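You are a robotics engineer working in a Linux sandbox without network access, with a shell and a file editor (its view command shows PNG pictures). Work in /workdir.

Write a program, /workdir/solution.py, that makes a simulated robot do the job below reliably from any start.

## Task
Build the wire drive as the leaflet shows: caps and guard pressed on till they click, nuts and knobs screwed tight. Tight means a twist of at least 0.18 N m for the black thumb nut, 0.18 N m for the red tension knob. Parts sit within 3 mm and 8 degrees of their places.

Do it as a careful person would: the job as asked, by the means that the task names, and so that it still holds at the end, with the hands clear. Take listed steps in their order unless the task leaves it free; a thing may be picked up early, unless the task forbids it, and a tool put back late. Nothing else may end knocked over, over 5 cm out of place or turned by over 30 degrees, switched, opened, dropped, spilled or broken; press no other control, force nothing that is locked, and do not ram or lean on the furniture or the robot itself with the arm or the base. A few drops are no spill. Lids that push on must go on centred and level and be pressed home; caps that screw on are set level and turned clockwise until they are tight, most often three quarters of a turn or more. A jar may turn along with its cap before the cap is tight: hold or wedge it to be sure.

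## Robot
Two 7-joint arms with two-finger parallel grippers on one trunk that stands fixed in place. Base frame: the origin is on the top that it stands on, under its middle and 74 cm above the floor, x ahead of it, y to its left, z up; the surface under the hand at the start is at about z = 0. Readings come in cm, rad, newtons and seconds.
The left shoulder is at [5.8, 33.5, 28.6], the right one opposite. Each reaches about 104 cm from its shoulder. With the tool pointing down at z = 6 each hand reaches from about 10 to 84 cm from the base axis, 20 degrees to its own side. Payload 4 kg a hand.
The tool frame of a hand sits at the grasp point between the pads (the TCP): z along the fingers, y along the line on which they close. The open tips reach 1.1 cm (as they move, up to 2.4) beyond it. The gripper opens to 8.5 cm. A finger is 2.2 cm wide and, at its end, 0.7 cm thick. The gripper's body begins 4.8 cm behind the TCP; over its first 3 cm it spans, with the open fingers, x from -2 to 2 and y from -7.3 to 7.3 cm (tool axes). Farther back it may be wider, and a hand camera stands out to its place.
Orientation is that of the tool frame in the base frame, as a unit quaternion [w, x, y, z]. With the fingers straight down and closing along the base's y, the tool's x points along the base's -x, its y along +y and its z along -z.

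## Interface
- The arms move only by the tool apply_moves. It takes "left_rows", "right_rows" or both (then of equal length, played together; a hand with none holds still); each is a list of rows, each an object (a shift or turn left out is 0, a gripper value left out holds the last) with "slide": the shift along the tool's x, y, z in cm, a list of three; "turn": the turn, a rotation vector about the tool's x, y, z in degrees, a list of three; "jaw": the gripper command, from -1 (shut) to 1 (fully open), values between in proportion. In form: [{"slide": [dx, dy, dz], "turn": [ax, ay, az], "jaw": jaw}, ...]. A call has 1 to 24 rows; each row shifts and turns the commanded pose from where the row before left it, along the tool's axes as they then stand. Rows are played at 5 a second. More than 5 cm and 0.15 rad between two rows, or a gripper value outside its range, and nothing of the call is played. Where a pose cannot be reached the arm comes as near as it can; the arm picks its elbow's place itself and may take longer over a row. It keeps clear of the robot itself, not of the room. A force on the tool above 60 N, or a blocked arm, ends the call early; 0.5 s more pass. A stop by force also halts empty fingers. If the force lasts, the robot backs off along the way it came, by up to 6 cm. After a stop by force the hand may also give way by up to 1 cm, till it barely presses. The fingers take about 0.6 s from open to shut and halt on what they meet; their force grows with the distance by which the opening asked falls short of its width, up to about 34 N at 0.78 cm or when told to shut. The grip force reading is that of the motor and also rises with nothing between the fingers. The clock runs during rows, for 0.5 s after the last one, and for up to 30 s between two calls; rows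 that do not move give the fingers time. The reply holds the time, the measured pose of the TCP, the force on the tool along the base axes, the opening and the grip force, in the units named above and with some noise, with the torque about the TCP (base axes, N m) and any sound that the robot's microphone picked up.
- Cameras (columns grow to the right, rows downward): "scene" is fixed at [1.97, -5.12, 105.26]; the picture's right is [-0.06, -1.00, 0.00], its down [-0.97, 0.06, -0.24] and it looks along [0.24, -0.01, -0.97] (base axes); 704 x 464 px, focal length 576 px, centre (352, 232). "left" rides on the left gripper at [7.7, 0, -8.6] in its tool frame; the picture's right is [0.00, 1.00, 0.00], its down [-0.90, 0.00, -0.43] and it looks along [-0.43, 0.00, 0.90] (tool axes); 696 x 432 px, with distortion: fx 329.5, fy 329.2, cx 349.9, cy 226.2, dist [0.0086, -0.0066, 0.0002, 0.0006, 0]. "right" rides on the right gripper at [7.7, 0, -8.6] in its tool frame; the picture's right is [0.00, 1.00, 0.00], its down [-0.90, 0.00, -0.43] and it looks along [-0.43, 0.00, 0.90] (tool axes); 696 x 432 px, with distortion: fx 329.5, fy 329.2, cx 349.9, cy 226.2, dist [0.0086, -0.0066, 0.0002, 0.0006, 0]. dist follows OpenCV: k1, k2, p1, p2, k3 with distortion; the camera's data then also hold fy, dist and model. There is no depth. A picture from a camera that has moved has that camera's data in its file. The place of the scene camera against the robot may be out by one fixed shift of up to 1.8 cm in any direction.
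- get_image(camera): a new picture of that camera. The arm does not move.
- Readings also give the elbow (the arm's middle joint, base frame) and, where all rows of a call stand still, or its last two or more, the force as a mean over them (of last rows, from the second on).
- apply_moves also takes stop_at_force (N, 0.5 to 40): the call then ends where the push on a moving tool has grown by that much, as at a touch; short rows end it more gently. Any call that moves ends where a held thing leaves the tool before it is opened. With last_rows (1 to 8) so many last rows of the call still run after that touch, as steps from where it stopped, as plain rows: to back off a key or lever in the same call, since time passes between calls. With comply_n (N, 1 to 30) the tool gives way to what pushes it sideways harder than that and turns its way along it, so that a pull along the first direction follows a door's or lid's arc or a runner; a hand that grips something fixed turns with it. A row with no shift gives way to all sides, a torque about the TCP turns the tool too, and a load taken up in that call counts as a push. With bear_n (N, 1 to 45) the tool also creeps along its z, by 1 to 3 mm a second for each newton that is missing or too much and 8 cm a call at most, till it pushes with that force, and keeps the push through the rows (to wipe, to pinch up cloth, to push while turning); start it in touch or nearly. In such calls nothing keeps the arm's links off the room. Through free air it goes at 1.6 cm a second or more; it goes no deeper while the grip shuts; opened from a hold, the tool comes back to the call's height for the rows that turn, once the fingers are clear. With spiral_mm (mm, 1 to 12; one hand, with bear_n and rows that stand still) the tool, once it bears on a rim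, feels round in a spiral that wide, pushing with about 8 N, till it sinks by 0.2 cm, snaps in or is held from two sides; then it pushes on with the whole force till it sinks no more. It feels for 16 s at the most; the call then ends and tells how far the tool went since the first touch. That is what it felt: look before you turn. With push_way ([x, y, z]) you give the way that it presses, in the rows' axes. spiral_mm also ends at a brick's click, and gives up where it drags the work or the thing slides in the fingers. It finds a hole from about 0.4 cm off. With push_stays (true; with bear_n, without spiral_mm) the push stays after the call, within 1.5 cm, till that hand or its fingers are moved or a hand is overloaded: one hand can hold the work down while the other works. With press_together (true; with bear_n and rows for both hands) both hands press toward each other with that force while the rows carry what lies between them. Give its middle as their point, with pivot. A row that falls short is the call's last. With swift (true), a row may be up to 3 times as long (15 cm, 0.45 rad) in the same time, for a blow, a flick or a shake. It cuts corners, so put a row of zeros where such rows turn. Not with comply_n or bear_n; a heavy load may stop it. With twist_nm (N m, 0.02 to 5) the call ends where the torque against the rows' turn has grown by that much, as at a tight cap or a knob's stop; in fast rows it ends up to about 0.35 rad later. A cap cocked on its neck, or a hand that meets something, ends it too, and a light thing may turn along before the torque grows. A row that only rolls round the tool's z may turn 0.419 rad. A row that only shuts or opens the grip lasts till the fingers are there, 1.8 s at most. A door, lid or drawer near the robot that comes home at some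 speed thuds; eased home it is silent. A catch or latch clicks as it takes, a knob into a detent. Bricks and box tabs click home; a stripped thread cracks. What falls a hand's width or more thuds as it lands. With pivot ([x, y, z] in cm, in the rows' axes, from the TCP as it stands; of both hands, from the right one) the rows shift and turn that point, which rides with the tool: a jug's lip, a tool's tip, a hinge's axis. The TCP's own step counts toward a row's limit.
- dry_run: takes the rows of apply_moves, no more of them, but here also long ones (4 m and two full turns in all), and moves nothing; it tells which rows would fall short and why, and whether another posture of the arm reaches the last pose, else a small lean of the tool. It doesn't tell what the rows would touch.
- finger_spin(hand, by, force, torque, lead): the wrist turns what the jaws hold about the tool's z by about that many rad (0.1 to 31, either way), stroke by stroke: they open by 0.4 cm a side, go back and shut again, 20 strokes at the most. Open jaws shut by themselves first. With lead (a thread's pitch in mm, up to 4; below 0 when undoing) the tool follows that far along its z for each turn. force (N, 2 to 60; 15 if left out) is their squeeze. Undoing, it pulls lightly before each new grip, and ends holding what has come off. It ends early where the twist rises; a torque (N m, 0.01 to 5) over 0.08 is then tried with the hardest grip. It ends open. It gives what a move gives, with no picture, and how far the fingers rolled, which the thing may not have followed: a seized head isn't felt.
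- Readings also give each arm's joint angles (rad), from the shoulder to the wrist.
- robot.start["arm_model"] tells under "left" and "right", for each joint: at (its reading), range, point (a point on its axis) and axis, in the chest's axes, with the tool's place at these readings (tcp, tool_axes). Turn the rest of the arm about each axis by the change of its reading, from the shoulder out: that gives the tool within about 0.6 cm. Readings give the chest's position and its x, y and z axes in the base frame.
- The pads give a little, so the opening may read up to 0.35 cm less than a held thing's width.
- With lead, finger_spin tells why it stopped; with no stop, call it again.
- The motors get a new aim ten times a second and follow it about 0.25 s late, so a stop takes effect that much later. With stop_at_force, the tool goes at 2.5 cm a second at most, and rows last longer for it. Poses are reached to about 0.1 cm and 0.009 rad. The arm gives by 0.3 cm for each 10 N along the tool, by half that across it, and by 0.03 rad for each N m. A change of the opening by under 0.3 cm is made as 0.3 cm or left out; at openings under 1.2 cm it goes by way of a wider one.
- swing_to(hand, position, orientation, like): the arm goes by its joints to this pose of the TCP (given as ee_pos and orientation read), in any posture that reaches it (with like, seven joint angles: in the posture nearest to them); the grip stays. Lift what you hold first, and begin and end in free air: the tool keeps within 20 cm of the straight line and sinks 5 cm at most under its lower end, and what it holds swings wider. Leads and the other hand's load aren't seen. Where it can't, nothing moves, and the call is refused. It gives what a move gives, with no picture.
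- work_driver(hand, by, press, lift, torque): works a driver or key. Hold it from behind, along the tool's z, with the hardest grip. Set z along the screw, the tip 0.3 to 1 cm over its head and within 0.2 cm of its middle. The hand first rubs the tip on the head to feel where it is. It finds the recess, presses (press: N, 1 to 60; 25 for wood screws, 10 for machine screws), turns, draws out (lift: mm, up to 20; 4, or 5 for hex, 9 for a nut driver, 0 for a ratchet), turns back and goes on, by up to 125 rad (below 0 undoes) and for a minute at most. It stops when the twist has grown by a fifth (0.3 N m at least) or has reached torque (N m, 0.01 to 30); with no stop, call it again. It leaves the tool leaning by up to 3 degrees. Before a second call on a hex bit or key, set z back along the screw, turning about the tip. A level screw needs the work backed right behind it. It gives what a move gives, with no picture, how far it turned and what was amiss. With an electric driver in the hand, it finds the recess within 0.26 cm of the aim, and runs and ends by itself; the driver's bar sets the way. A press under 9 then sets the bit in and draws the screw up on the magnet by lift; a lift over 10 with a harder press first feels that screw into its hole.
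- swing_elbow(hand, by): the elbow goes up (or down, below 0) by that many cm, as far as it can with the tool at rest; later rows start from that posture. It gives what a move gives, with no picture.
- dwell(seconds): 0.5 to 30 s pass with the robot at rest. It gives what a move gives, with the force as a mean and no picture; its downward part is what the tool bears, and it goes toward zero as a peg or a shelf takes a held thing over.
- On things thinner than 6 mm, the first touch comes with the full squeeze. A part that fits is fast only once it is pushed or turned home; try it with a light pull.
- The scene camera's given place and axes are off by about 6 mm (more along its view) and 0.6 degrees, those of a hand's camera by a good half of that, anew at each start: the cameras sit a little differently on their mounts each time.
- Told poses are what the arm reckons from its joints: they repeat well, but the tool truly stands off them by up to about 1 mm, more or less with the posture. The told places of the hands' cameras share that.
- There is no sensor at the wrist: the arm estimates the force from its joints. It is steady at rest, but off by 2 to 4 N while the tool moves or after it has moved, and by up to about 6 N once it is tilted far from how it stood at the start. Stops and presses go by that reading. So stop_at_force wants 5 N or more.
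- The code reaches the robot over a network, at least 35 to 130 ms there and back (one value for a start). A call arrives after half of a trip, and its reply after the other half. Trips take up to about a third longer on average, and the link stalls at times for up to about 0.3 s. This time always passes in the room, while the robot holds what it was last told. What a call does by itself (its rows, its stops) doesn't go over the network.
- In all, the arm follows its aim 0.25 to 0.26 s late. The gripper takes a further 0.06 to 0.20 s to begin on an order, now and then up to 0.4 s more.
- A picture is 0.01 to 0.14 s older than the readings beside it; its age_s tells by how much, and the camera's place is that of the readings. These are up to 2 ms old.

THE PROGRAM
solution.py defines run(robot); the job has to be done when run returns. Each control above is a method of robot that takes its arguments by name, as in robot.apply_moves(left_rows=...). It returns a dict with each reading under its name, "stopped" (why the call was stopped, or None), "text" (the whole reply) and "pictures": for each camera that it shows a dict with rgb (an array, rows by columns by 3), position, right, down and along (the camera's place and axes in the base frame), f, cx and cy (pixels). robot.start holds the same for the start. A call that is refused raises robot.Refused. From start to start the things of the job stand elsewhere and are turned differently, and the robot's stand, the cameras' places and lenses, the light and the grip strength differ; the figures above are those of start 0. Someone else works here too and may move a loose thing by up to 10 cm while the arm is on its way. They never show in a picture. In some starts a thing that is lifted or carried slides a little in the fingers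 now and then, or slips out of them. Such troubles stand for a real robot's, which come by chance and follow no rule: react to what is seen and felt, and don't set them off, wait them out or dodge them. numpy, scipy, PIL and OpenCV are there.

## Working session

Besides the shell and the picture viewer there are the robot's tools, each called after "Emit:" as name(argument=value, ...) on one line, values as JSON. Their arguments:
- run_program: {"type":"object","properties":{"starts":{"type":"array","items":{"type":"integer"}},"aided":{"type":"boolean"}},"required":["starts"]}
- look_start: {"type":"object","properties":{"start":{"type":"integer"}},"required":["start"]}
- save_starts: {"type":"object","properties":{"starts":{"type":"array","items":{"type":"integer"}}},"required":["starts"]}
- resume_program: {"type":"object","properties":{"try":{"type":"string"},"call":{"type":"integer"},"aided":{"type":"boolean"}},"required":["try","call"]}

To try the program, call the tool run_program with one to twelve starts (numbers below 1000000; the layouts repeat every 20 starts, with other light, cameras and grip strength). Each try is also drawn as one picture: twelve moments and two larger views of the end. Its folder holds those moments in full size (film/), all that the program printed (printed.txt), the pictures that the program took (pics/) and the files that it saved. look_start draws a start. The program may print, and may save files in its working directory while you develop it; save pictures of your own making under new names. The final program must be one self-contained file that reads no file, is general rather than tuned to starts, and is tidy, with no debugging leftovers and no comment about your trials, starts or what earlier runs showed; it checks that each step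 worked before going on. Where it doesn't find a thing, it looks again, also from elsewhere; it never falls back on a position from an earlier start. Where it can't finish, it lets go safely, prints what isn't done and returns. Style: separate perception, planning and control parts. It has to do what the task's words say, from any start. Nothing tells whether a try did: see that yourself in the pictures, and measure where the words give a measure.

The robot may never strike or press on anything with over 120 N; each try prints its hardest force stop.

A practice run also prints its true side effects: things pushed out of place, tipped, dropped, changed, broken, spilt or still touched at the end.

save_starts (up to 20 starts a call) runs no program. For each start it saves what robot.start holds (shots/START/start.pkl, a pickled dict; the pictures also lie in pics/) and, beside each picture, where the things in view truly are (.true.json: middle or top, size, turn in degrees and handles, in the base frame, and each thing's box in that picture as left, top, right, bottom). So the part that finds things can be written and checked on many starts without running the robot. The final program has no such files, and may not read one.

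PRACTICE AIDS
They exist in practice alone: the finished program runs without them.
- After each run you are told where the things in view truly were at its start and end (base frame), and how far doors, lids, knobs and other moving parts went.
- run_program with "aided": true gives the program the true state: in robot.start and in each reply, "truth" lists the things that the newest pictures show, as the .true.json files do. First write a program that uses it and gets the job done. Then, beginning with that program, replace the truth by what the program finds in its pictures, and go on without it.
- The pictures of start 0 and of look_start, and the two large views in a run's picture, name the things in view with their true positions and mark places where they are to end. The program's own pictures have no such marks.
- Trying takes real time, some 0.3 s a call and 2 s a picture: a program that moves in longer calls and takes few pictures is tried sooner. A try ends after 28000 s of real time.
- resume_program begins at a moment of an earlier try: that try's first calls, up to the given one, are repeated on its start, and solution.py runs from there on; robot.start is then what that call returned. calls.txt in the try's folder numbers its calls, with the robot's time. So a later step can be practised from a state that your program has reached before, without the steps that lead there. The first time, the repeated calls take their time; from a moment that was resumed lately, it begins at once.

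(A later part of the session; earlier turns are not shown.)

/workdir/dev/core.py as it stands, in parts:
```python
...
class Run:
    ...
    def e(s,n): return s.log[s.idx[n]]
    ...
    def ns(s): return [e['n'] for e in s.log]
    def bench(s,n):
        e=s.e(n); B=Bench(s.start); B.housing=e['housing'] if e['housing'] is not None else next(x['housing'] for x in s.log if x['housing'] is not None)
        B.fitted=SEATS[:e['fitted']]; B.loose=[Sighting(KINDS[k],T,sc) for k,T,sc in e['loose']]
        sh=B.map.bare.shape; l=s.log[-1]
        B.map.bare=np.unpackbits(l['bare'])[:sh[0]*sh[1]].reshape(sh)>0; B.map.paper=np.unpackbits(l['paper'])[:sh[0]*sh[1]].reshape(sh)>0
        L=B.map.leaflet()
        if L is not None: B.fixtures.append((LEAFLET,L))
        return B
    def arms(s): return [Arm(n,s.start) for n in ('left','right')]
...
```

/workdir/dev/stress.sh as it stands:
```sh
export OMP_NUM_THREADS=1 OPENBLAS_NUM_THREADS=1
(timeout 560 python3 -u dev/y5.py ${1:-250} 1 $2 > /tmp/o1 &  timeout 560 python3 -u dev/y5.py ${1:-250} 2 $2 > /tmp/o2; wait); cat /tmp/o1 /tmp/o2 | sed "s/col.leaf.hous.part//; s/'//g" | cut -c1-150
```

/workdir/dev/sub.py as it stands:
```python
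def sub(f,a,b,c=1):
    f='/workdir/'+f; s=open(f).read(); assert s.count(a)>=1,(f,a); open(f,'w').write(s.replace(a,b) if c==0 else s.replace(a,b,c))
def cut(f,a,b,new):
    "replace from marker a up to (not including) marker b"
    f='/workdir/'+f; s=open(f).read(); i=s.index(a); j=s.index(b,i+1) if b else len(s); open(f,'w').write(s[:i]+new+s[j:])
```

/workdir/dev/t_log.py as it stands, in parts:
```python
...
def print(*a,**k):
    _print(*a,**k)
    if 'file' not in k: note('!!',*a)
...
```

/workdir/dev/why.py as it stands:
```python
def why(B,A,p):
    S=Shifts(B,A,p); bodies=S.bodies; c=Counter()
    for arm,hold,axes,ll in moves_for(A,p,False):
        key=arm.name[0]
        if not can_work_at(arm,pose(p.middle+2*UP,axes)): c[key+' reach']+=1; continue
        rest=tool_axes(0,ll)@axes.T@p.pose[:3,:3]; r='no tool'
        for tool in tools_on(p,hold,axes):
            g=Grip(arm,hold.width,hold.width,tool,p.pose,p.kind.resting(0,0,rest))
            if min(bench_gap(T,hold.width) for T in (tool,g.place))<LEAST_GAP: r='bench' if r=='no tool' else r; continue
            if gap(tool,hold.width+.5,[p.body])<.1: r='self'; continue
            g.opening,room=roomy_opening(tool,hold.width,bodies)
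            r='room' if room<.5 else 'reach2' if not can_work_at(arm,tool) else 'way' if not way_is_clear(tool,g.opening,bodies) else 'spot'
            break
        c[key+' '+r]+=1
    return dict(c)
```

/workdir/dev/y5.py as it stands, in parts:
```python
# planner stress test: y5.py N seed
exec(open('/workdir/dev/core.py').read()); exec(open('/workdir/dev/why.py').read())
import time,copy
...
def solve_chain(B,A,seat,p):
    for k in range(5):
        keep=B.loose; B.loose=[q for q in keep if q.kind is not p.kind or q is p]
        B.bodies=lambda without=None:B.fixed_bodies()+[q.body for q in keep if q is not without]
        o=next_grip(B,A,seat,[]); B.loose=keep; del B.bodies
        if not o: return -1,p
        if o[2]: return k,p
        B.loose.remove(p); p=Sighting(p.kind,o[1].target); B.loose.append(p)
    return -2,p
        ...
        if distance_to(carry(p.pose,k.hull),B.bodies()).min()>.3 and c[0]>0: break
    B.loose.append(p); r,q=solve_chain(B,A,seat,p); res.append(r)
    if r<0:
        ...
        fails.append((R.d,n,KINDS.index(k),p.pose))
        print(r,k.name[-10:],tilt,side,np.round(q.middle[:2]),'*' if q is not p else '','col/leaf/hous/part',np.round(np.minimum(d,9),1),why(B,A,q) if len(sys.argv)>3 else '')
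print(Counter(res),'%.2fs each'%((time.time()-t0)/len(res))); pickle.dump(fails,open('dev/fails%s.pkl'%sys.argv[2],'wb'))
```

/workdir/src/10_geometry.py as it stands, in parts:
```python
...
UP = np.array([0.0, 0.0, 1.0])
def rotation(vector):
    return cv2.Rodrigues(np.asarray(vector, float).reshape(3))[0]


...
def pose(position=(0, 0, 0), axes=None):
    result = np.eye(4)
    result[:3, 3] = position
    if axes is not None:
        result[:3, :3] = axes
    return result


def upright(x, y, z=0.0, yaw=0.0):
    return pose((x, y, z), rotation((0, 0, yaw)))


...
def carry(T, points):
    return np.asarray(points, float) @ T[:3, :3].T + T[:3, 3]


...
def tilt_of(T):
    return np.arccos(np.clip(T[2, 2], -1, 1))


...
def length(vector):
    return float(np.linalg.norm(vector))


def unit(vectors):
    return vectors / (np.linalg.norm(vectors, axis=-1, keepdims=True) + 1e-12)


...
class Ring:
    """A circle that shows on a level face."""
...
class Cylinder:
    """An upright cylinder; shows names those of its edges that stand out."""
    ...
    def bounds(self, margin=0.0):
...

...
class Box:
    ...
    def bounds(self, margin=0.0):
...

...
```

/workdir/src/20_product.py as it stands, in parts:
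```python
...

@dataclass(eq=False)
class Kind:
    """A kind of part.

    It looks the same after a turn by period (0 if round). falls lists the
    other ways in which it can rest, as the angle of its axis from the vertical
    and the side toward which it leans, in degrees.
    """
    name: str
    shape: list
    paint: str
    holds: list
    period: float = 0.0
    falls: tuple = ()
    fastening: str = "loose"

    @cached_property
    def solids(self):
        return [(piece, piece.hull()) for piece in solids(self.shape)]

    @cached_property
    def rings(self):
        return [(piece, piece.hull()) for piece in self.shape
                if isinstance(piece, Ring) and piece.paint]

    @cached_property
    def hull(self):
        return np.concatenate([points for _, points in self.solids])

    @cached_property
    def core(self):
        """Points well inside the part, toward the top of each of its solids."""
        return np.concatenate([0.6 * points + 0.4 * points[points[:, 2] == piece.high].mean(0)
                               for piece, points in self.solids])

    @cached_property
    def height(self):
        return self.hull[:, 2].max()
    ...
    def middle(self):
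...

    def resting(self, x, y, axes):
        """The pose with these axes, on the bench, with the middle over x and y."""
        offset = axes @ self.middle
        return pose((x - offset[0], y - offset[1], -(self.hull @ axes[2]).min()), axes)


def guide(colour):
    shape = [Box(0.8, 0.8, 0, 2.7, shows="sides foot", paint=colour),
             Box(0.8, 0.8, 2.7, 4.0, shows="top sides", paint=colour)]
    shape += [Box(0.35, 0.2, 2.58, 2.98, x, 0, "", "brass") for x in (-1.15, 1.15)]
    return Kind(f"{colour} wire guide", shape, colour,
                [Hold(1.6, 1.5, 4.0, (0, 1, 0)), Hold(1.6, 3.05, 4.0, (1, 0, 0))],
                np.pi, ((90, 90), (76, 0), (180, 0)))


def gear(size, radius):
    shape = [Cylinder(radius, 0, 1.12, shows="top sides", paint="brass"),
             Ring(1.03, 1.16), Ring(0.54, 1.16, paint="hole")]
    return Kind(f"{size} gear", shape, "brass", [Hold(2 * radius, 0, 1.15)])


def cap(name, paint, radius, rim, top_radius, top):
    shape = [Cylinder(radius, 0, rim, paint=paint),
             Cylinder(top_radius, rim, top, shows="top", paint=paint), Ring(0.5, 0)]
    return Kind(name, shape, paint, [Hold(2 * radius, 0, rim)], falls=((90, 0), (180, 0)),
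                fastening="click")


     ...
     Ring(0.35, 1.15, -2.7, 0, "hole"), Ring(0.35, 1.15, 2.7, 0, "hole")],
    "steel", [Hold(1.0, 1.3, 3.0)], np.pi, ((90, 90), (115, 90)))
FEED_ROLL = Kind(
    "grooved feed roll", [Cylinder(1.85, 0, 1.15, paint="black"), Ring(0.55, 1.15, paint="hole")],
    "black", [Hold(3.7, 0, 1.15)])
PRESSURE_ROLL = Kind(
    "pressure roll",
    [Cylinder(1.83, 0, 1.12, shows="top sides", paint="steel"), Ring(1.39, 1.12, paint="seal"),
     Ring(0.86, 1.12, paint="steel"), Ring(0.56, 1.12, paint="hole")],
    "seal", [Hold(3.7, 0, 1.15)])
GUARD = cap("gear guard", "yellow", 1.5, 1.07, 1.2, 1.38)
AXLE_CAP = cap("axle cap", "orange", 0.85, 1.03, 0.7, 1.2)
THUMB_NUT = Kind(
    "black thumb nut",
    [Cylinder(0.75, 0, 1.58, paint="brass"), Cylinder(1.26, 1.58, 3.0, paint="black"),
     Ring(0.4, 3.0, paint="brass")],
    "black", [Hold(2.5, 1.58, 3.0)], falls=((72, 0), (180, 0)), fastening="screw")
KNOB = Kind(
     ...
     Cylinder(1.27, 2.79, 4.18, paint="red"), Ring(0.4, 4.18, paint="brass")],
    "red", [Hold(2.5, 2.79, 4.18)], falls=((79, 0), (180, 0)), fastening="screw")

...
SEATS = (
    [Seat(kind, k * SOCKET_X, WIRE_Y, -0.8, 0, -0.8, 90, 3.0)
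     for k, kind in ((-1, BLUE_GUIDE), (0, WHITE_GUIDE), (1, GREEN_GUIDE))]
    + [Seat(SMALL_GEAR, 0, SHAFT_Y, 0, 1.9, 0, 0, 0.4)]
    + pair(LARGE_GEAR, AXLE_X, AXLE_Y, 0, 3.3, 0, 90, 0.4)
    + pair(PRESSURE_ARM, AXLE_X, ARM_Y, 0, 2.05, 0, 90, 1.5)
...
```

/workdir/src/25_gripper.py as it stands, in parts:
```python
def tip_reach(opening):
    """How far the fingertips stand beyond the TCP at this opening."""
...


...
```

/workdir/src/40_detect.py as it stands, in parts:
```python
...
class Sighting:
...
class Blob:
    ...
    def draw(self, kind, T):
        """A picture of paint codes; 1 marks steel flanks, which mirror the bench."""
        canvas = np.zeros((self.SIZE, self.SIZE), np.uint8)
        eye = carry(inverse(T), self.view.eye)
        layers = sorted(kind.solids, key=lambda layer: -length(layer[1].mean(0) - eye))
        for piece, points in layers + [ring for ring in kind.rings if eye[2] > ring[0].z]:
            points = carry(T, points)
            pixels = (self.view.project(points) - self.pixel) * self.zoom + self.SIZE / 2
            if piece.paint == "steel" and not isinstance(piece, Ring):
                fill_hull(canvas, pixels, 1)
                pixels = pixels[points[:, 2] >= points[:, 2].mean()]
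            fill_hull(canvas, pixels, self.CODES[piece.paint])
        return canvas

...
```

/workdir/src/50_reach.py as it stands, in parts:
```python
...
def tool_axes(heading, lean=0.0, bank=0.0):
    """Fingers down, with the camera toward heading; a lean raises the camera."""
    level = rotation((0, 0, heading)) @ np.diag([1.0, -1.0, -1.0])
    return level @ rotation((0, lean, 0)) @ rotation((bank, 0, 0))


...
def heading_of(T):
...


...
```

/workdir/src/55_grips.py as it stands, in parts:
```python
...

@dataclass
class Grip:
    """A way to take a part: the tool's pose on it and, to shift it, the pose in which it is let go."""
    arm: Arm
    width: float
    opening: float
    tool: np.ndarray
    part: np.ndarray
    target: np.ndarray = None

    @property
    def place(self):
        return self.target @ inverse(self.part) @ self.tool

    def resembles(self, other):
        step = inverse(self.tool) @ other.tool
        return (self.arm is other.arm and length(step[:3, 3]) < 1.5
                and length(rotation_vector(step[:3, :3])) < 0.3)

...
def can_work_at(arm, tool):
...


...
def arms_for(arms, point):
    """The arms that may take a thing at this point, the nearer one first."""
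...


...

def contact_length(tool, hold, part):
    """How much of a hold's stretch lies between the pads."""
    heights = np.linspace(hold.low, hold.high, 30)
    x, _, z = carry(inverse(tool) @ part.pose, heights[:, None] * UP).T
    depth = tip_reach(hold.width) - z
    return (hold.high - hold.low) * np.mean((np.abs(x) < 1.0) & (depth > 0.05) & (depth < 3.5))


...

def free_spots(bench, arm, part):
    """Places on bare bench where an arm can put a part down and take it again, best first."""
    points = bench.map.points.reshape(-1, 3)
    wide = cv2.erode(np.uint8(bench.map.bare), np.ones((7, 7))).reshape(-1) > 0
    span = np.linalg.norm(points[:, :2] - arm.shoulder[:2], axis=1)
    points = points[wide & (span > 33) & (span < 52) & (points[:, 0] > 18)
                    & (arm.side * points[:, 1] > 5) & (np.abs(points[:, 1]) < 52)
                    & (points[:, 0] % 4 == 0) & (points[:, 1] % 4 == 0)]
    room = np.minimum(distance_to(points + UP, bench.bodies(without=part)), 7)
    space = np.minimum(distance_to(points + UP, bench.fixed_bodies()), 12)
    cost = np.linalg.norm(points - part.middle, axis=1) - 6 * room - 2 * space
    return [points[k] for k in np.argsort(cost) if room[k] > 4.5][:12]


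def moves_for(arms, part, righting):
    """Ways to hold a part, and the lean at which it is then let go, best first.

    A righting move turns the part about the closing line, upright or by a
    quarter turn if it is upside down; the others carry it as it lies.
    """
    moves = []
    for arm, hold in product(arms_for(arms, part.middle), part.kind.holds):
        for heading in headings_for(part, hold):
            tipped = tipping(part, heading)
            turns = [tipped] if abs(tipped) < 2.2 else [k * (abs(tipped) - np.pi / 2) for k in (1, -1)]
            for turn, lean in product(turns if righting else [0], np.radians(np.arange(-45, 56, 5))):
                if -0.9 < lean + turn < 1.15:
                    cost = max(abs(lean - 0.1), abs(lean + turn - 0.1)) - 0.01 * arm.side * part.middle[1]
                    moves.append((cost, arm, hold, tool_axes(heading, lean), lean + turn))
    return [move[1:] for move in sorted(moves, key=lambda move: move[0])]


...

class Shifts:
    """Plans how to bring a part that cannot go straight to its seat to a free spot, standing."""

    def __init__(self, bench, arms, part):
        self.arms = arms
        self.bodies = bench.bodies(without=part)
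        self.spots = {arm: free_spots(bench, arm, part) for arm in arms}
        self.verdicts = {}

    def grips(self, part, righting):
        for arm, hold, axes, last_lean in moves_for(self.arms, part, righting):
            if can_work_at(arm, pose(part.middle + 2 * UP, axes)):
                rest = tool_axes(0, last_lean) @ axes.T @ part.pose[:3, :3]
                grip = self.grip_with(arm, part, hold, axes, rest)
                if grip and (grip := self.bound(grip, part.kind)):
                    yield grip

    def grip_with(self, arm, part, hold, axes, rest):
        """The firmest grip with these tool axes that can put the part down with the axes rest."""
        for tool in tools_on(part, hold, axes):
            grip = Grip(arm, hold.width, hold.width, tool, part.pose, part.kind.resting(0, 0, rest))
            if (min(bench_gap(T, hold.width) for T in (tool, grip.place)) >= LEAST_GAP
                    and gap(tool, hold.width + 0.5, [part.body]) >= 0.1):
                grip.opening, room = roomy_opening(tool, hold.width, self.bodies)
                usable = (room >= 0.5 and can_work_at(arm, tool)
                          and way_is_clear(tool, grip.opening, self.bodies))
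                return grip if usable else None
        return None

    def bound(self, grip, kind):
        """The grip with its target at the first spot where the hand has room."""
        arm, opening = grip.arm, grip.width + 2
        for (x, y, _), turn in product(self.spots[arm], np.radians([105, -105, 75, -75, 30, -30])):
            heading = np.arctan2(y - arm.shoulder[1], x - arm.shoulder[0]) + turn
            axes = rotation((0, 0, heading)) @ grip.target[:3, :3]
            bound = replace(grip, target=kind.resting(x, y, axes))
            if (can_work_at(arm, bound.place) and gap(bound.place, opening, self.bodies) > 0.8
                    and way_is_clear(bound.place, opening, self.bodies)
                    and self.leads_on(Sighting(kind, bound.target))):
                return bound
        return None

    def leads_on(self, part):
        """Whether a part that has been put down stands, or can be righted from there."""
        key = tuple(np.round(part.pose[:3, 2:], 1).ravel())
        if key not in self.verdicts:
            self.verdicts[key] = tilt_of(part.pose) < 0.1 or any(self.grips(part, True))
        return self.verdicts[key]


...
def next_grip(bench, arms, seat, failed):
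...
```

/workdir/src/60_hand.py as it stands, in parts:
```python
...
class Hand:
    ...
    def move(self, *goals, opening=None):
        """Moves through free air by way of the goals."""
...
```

View /workdir/view/a.png

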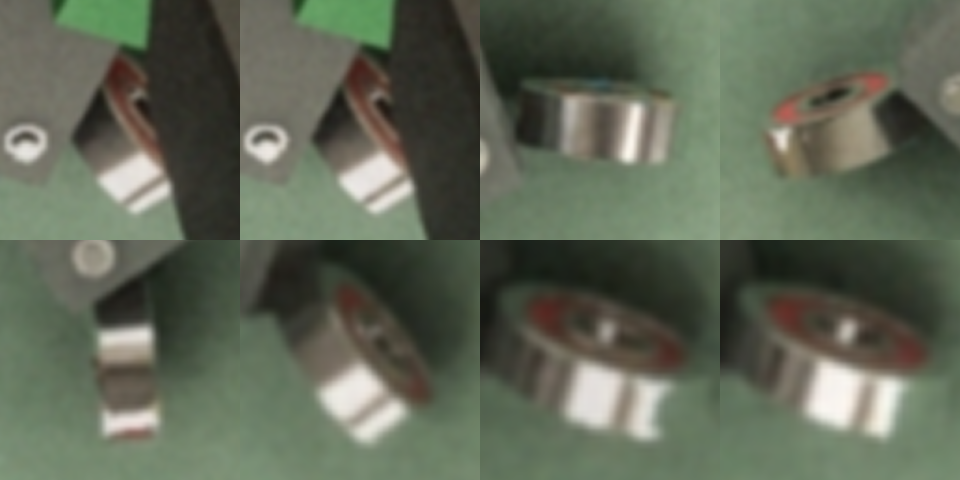

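```bash
cd /workdir; cp -r src /tmp/src_020; grep -n 'bank\|hold\.\(low\|high\)' src/*.py | cut -c1-110; python3 - <<'E'
exec(open('/workdir/dev/sub.py').read())
f='src/20_product.py'
cut(f,'@dataclass\nclass Hold','@dataclass(eq=False)\nclass Kind','''@dataclass
class Hold:
    """A stretch of a part that the jaws can take; across is the way its faces look, if flat."""
    width: float
    start: tuple
    end: tuple
    across: tuple = ()


def sideways(width, low, high, across=()):
    return Hold(width, (0, 0, low), (0, 0, high), across)


def endways(height, radius):
    return Hold(height, (-radius, 0, height / 2), (radius, 0, height / 2), (0, 0, 1))


''')
sub(f,'''    It looks the same after a turn by period (0 if round). falls lists the
    other ways in which it can rest, as the angle of its axis from the vertical
    and the side toward which it leans, in degrees.
''','''    It is fitted by the first of its holds, and looks the same after a turn by
    period (0 if round). falls lists the other ways in which it can rest, as the
    angle of its axis from the vertical and the side that is down, in degrees.
''')
sub(f,'''    def resting(self''','''    @cached_property
    def steadiness(self):
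        """The tilt from which the part still falls back onto its underside."""
        return np.arctan2(self.shape[0].bounds()[1][:2].min(), self.height / 2)

    def settled(self, T):
        """Roughly how the part comes to rest when it is let go on the bench at this pose."""
        tilt = tilt_of(T)
        rest = min([0] + [np.radians(fall) for fall, _ in self.falls if tilt > self.steadiness],
                   key=lambda rest: abs(rest - tilt) + (rest == 0))
        axes = rotation(unit(np.cross(T[:3, 2], UP)) * (tilt - rest)) @ T[:3, :3]
        return self.resting(*carry(T, self.middle)[:2], axes)

    def resting(self''')
sub(f,'''[Hold(1.6, 1.5, 4.0, (0, 1, 0)), Hold(1.6, 3.05, 4.0, (1, 0, 0))],
                np.pi,''','''[sideways(1.6, 1.5, 4.0, (0, 1, 0)), sideways(1.6, 3.05, 4.0, (1, 0, 0)),
                 endways(4.0, 0.8)],
                np.pi,''')
cut(f,'def gear(','def cap(','''def disc(name, paint, radius, shape):
    """A gear or roll, which is the same on both faces."""
    shape = shape + [replace(ring, z=0) for ring in shape[1:]]
    return Kind(name, shape, paint, [sideways(2 * radius, 0, 1.15), endways(1.15, radius)],
                falls=((90, 0),))


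def gear(size, radius):
    return disc(f"{size} gear", "brass", radius,
                [Cylinder(radius, 0, 1.12, shows="top sides", paint="brass"),
                 Ring(1.03, 1.16), Ring(0.54, 1.16, paint="hole")])


''')
sub(f,'''[Hold(2 * radius, 0, rim)], falls=((90, 0), (180, 0)),
                fastening="click")''','''[sideways(2 * radius, 0, rim), endways(top, top_radius)],
                falls=((90, 0), (180, 0)), fastening="click")''')
cut(f,'    "steel", [Hold(1.0','GUARD = ','''    "steel",
    [sideways(1.0, 1.3, 3.0)]
    + [Hold(width, (k * 3.5, 0, 0.57), (k * 1.5, 0, 0.57), across)
       for k in (-1, 1) for width, across in ((1.8, (0, 1, 0)), (1.15, (0, 0, 1)))],
    np.pi, ((90, 90), (115, 90)))
FEED_ROLL = disc(
    "grooved feed roll", "black", 1.85,
    [Cylinder(1.85, 0, 1.15, paint="black"), Ring(0.55, 1.15, paint="hole")])
PRESSURE_ROLL = disc(
    "pressure roll", "seal", 1.85,
    [Cylinder(1.83, 0, 1.12, shows="top sides", paint="steel"), Ring(1.39, 1.12, paint="seal"),
     Ring(0.86, 1.12, paint="steel"), Ring(0.56, 1.12, paint="hole")])
''')
sub(f,'''"black", [Hold(2.5, 1.58, 3.0)], falls''','''"black", [sideways(2.5, 1.58, 3.0), endways(3.0, 0.75)],
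    falls''')
sub(f,'''"red", [Hold(2.5, 2.79, 4.18)], falls''','''"red", [sideways(2.5, 2.79, 4.18), endways(4.18, 0.7)],
    falls''')
f='src/50_reach.py'
sub(f,'rotation((0, lean, 0)) @ rotation((bank, 0, 0))','rotation((bank, 0, 0)) @ rotation((0, lean, 0))')
sub(f,'a lean raises the camera."""','a lean about the closing line raises it."""')
f='src/40_detect.py'
sub(f,'''        for piece, points in layers + [ring for ring in kind.rings if eye[2] > ring[0].z]:''','''        rings = [ring for ring in kind.rings if (eye[2] > ring[0].z) == (ring[0].z > 0)]
        for piece, points in layers + rings:''')
f='src/55_grips.py'
cut(f,'def contact_length','def free_spots','''def closing_lines(part, hold):
    """The directions, not too steep, along which the jaws can close on a hold."""
    axis = part.pose[:3, 2]
    if hold.across:
        ways = [k * part.pose[:3, :3] @ hold.across for k in (1, -1)]
    else:
        level = unit(np.cross(axis, UP)) if abs(axis[2]) < 0.999 else part.pose[:3, 1]
        ways = [rotation(axis * turn) @ level for turn in np.arange(24) * np.pi / 12]
    return [way for way in ways if abs(way[2]) < 0.55]


def tools_on(part, hold, axes):
    """Tool poses with these axes whose pads lie on a hold, the firmest first."""
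    T = part.pose
    if not part.kind.period:
        T = T @ upright(0, 0, 0, np.arctan2(T[2, 1], T[2, 0]))
    start, end = carry(T, [hold.start, hold.end])
    stretch = np.linspace(start, end, 30)
    anchor = end - min(0.7, length(end - start) / 2) * unit(end - start)
    rated = []
    for depth, aside in product((-0.1, 0.05, 0.25, 0.45, 0.7), (0, 0.35, -0.35, 0.65, -0.65)):
        tips = anchor - axes @ (aside, 0, -depth)
        x, _, z = ((stretch - tips) @ axes).T
        contact = length(end - start) * np.mean((np.abs(x) < 1.0) & (z < -0.05) & (z > -3.5))
        if contact >= 0.45:
            rated.append((0.4 * abs(aside) - min(contact, 1.2),
                          pose(tips - tip_reach(hold.width) * axes[:, 2], axes)))
    return [tool for _, tool in sorted(rated, key=lambda item: item[0])]


''')
cut(f,'def moves_for','class Shifts','''def righting_turns(part, closing):
    """Turns that leave a part to fall upright, or onto its side if it is upside down, with costs."""
    tilt = tilt_of(part.pose)
    axles = [unit(np.cross(part.pose[:3, 2], UP))] if tilt < 3.1 else [closing, -closing]
    rest, leeway = (0, part.kind.steadiness) if tilt < 1.75 else (np.pi / 2, 0.5)
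    return [(rotation(axle * (tilt - rest - share * leeway)), 3 * share)
            for axle in axles for share in (0, 0.3, 0.6) if tilt > rest + share * leeway]


def moves_for(arms, part, righting):
    """Ways to hold a part and to turn it before it is let go, best first."""
    def strain(axes):
        return np.arccos(-axes[2] @ (-0.1, 0, 0.995)) + 2 * abs(axes[2, 1])

    moves = []
    for arm, (rank, hold) in product(arms_for(arms, part.middle), enumerate(part.kind.holds)):
        for way in closing_lines(part, hold):
            turns = righting_turns(part, way) if righting else [(np.eye(3), 0)]
            for lean in np.radians(np.arange(-45, 56, 5)):
                axes = tool_axes(np.arctan2(way[0], -way[1]), lean, -np.arcsin(way[2]))
                bias = 0.5 * (rank > 0) - 0.01 * arm.side * part.middle[1]
                moves += [(max(strain(axes), strain(turn @ axes)) + cost + bias, arm, hold, axes, turn)
                          for turn, cost in turns if (turn @ axes)[2, 2] < -0.4]
    return [move[1:] for move in sorted(moves, key=lambda move: move[0])]


''')
cut(f,'    def grips(self, part, righting):','    def grip_with','''    def grips(self, part, righting, most=None):
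        for arm, hold, axes, turn in moves_for(self.arms, part, righting)[:most]:
            if can_work_at(arm, pose(part.middle + 2 * UP, axes)):
                grip = self.grip_with(arm, part, hold, axes, turn @ part.pose[:3, :3])
                if grip and (grip := self.bound(grip, part.kind)):
                    yield grip

''')
sub(f,'''rotation((0, 0, heading)) @ grip.target[:3, :3]''','''rotation((0, 0, heading - heading_of(grip.place))) @ grip.target[:3, :3]''')
sub(f,'self.leads_on(Sighting(kind, bound.target))','self.leads_on(Sighting(kind, kind.settled(bound.target)))')
sub(f,'any(self.grips(part, True))','any(self.grips(part, True, 400))')
sub('dev/y5.py','Sighting(p.kind,o[1].target)','Sighting(p.kind,p.kind.settled(o[1].target))')
sub('dev/y5.py','while' if 0 else "B.loose.append(p); r,q","t1=time.time(); B.loose.append(p); r,q")
sub('dev/y5.py','    if r<0:','    if r<0 or time.time()-t1>15:')
sub('dev/y5.py',"print(r,k.name[-10:]","print(r,'%.0fs'%(time.time()-t1),k.name[-10:]")
sub('dev/why.py','for arm,hold,axes,ll in','for arm,hold,axes,turn in')
sub('dev/why.py','tool_axes(0,ll)@axes.T@','')
E
bash dev/stress.sh 250 w
```

```text
src/50_reach.py:14:def tool_axes(heading, lean=0.0, bank=0.0):
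src/50_reach.py:17:    return level @ rotation((0, lean, 0)) @ rotation((bank, 0, 0))
src/55_grips.py:166:    heights = np.linspace(hold.low, hold.high, 30)
src/55_grips.py:169:    return (hold.high - hold.low) * np.mean((np.abs(x) < 1.0) & (depth > 0.05) & (depth < 
src/55_grips.py:185:    middle = carry(part.pose, UP * max((hold.low + hold.high) / 2, hold.high - 0.7))
-1 0s wire guide 76 0 [67. 12.]   [9.  0.4 9.  9. ] {l room: 38, l reach: 46}
-1 6s axle cap 0 0 [ 39. -12.]   [9.  9.  1.3 9. ] {r reach: 160, r room: 320, l room: 323, l reach: 167, r bench: 24, l bench: 14}
Counter({0: 68, 1: 61, 2: 19, -1: 2}) 0.22s each
-1 0s axle cap 0 0 [ 22. -25.]   [9.  9.  3.  7.1] {r reach: 431, r room: 59, r bench: 14}
Counter({1: 67, 0: 60, 2: 16, -1: 1}) 0.13s each/workdir/src/55_grips.py:220: RuntimeWarning: invalid value encountered in arccos
  return np.arccos(-axes[2] @ (-0.1, 0, 0.995)) + 2 * abs(axes[2, 1])
/workdir/src/55_grips.py:220: RuntimeWarning: invalid value encountered in arccos
  return np.arccos(-axes[2] @ (-0.1, 0, 0.995)) + 2 * abs(axes[2, 1])
```

```bash
cd /workdir; export OMP_NUM_THREADS=1 OPENBLAS_NUM_THREADS=1; python3 - <<'E'
exec(open('/workdir/dev/sub.py').read())
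sub('src/55_grips.py','return np.arccos(-axes[2] @ (-0.1, 0, 0.995)) + 2 * abs(axes[2, 1])','return length(axes[2] - (0.1, 0, -1)) + 2 * abs(axes[2, 1])')
E
cat > dev/y9.py <<'E'
# plan all logged layouts
exec(open('/workdir/dev/core.py').read())
for r in sorted(glob.glob('runs/018*')+glob.glob('runs/019*')+glob.glob('runs/020*')):
    R=Run(r[5:]); A=R.arms(); n=next(n for n in R.ns() if R.e(n)['loose'])
    try: B=R.bench(n)
    except Exception as e: print(r,e); continue
    out=[]
    for seat in SEATS:
        for k in range(4):
            o=next_grip(B,A,seat,[])
            if not o: out.append('NONE '+seat.kind.name+str([(np.round(p.middle[:2]),round(np.degrees(tilt_of(p.pose)))) for p in B.loose if p.kind is seat.kind])); break
            B.loose.remove(o[0])
            if o[2]: break
            g=o[1]; out.append('%s%d>%d%s'%(seat.kind.name.split()[-1][:2],np.degrees(np.arcsin(g.tool[2,0])),np.degrees(np.arcsin(g.place[2,0])),'b%d'%np.degrees(np.arcsin(g.tool[2,1])) if abs(g.tool[2,1])>.05 else '')+('w%.1f'%g.width if g.width!=seat.kind.holds[0].width else ''))
            B.loose.append(Sighting(seat.kind,seat.kind.settled(g.target)))
        B.fitted=B.fitted+[seat]
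    print(r[14:],' '.join(out))
E
python3 dev/y9.py
```

```text
1 gu-29>60 gu-39>49 gu-14>-14 gu5>5 ge-20>-20 ar-20>-19 ro4>4 kn-13>62b29 kn-14>63b14
0 gu14>14 gu14>14 ro5>5 ro-25>-25 gu-14>-14 kn-14>63b14 kn45>-33
10 gu4>4 ge5>5 ar5>4 ro-10>-9 ca-14>-14 nu-20>-19 kn-4>62b29 kn-14>63b14
2 ge-10>-10 ar5>4 ro-14>-14 nu-25>-25 kn45>-33 kn-14>63b-14
3 gu-29>-29 gu-10>-10 ro5>5 ro-35>-34 gu-20>-20 kn-35>43 kn-35>43
4 ge10>10 ge-10>-10 ar5>5 ar-25>-25 ro5>5 ca5>5 kn-14>63b14 kn45>-33
5 ge-19>-19 NONE pressure arm[(array([ 55., -33.]), 115)] gu-14>-14 ca-35>-35 ca9>9 kn-35>43 kn24>-53b14
6 ge-29>-29 ar13>15b24w1.1 ar-14>66b14 ro-20>-20 gu-29>-29 ca-29>-29 nu-14>-14 kn21>-52b-29 kn-14>63b-14
7 gu-19>-19 ge10>10 ro-10>-10 gu-25>-25 kn-39>38 kn-14>63b14
8 gu14>14 ro-14>-14 ro5>5 ro-25>-25 gu-10>-10 nu10>10 kn45>-33 kn-13>62b29
9 gu-39>49 gu50>-39 ge9>9 ar-24>-24 gu-20>-20 ca-14>-14 kn-14>63b-14 kn-35>43
11 gu-35>-35 ro10>10 ro5>5 gu9>9 ca5>5 kn24>-53b14 kn-35>43
12 gu10>9 ge-29>-29 ge10>10 ge-29>-29 ro5>5 ca-10>-9 kn-35>43 kn-14>63b-14
13 ro5>5 ca-10>-9 kn-14>63b14 kn24>-53b14
14 gu-44>-44 ge9>9 ar-14>-14 ro-14>-14 nu-10>-9 kn-13>62b-29 kn45>-33
15 ge5>5 ge-25>-25 gu-14>-14 ca5>5 kn24>-53b14 kn21>-52b29
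16 gu5>5 gu-14>-14 ge-24>-24 ar-14>-14 ar9>9 ro5>5 nu5>4 kn25>-53 kn-35>43
17 gu-14>-14 ge-14>-14 ar-25>-24 ro-14>-14 ca5>4 kn-35>43 kn-35>43
18 ge5>5 ro-14>-14 ro-35>-35 ca-20>-20 nu10>10 kn-13>62b-29 kn-25>-24 kn45>-33
19 gu9>9 ge5>5 ro-14>-14 gu-10>-9 ca-10>-10 kn-20>58 kn-35>43
25 ge-19>-19 ar9>9 gu-14>-14 ca-35>-35 ca9>9 kn-35>43 kn24>-53b14
26 ge-29>-29 ar13>14b24w1.1 ar-14>66b14 ro-20>-19 gu-29>-29 ca-29>-29 nu-14>-14 kn-14>63b-14 kn21>-52b-29
28 gu14>14 ro-14>-14 ro5>5 NONE pressure roll[] gu-10>-10 nu10>10 kn-13>62b29 kn45>-33
```

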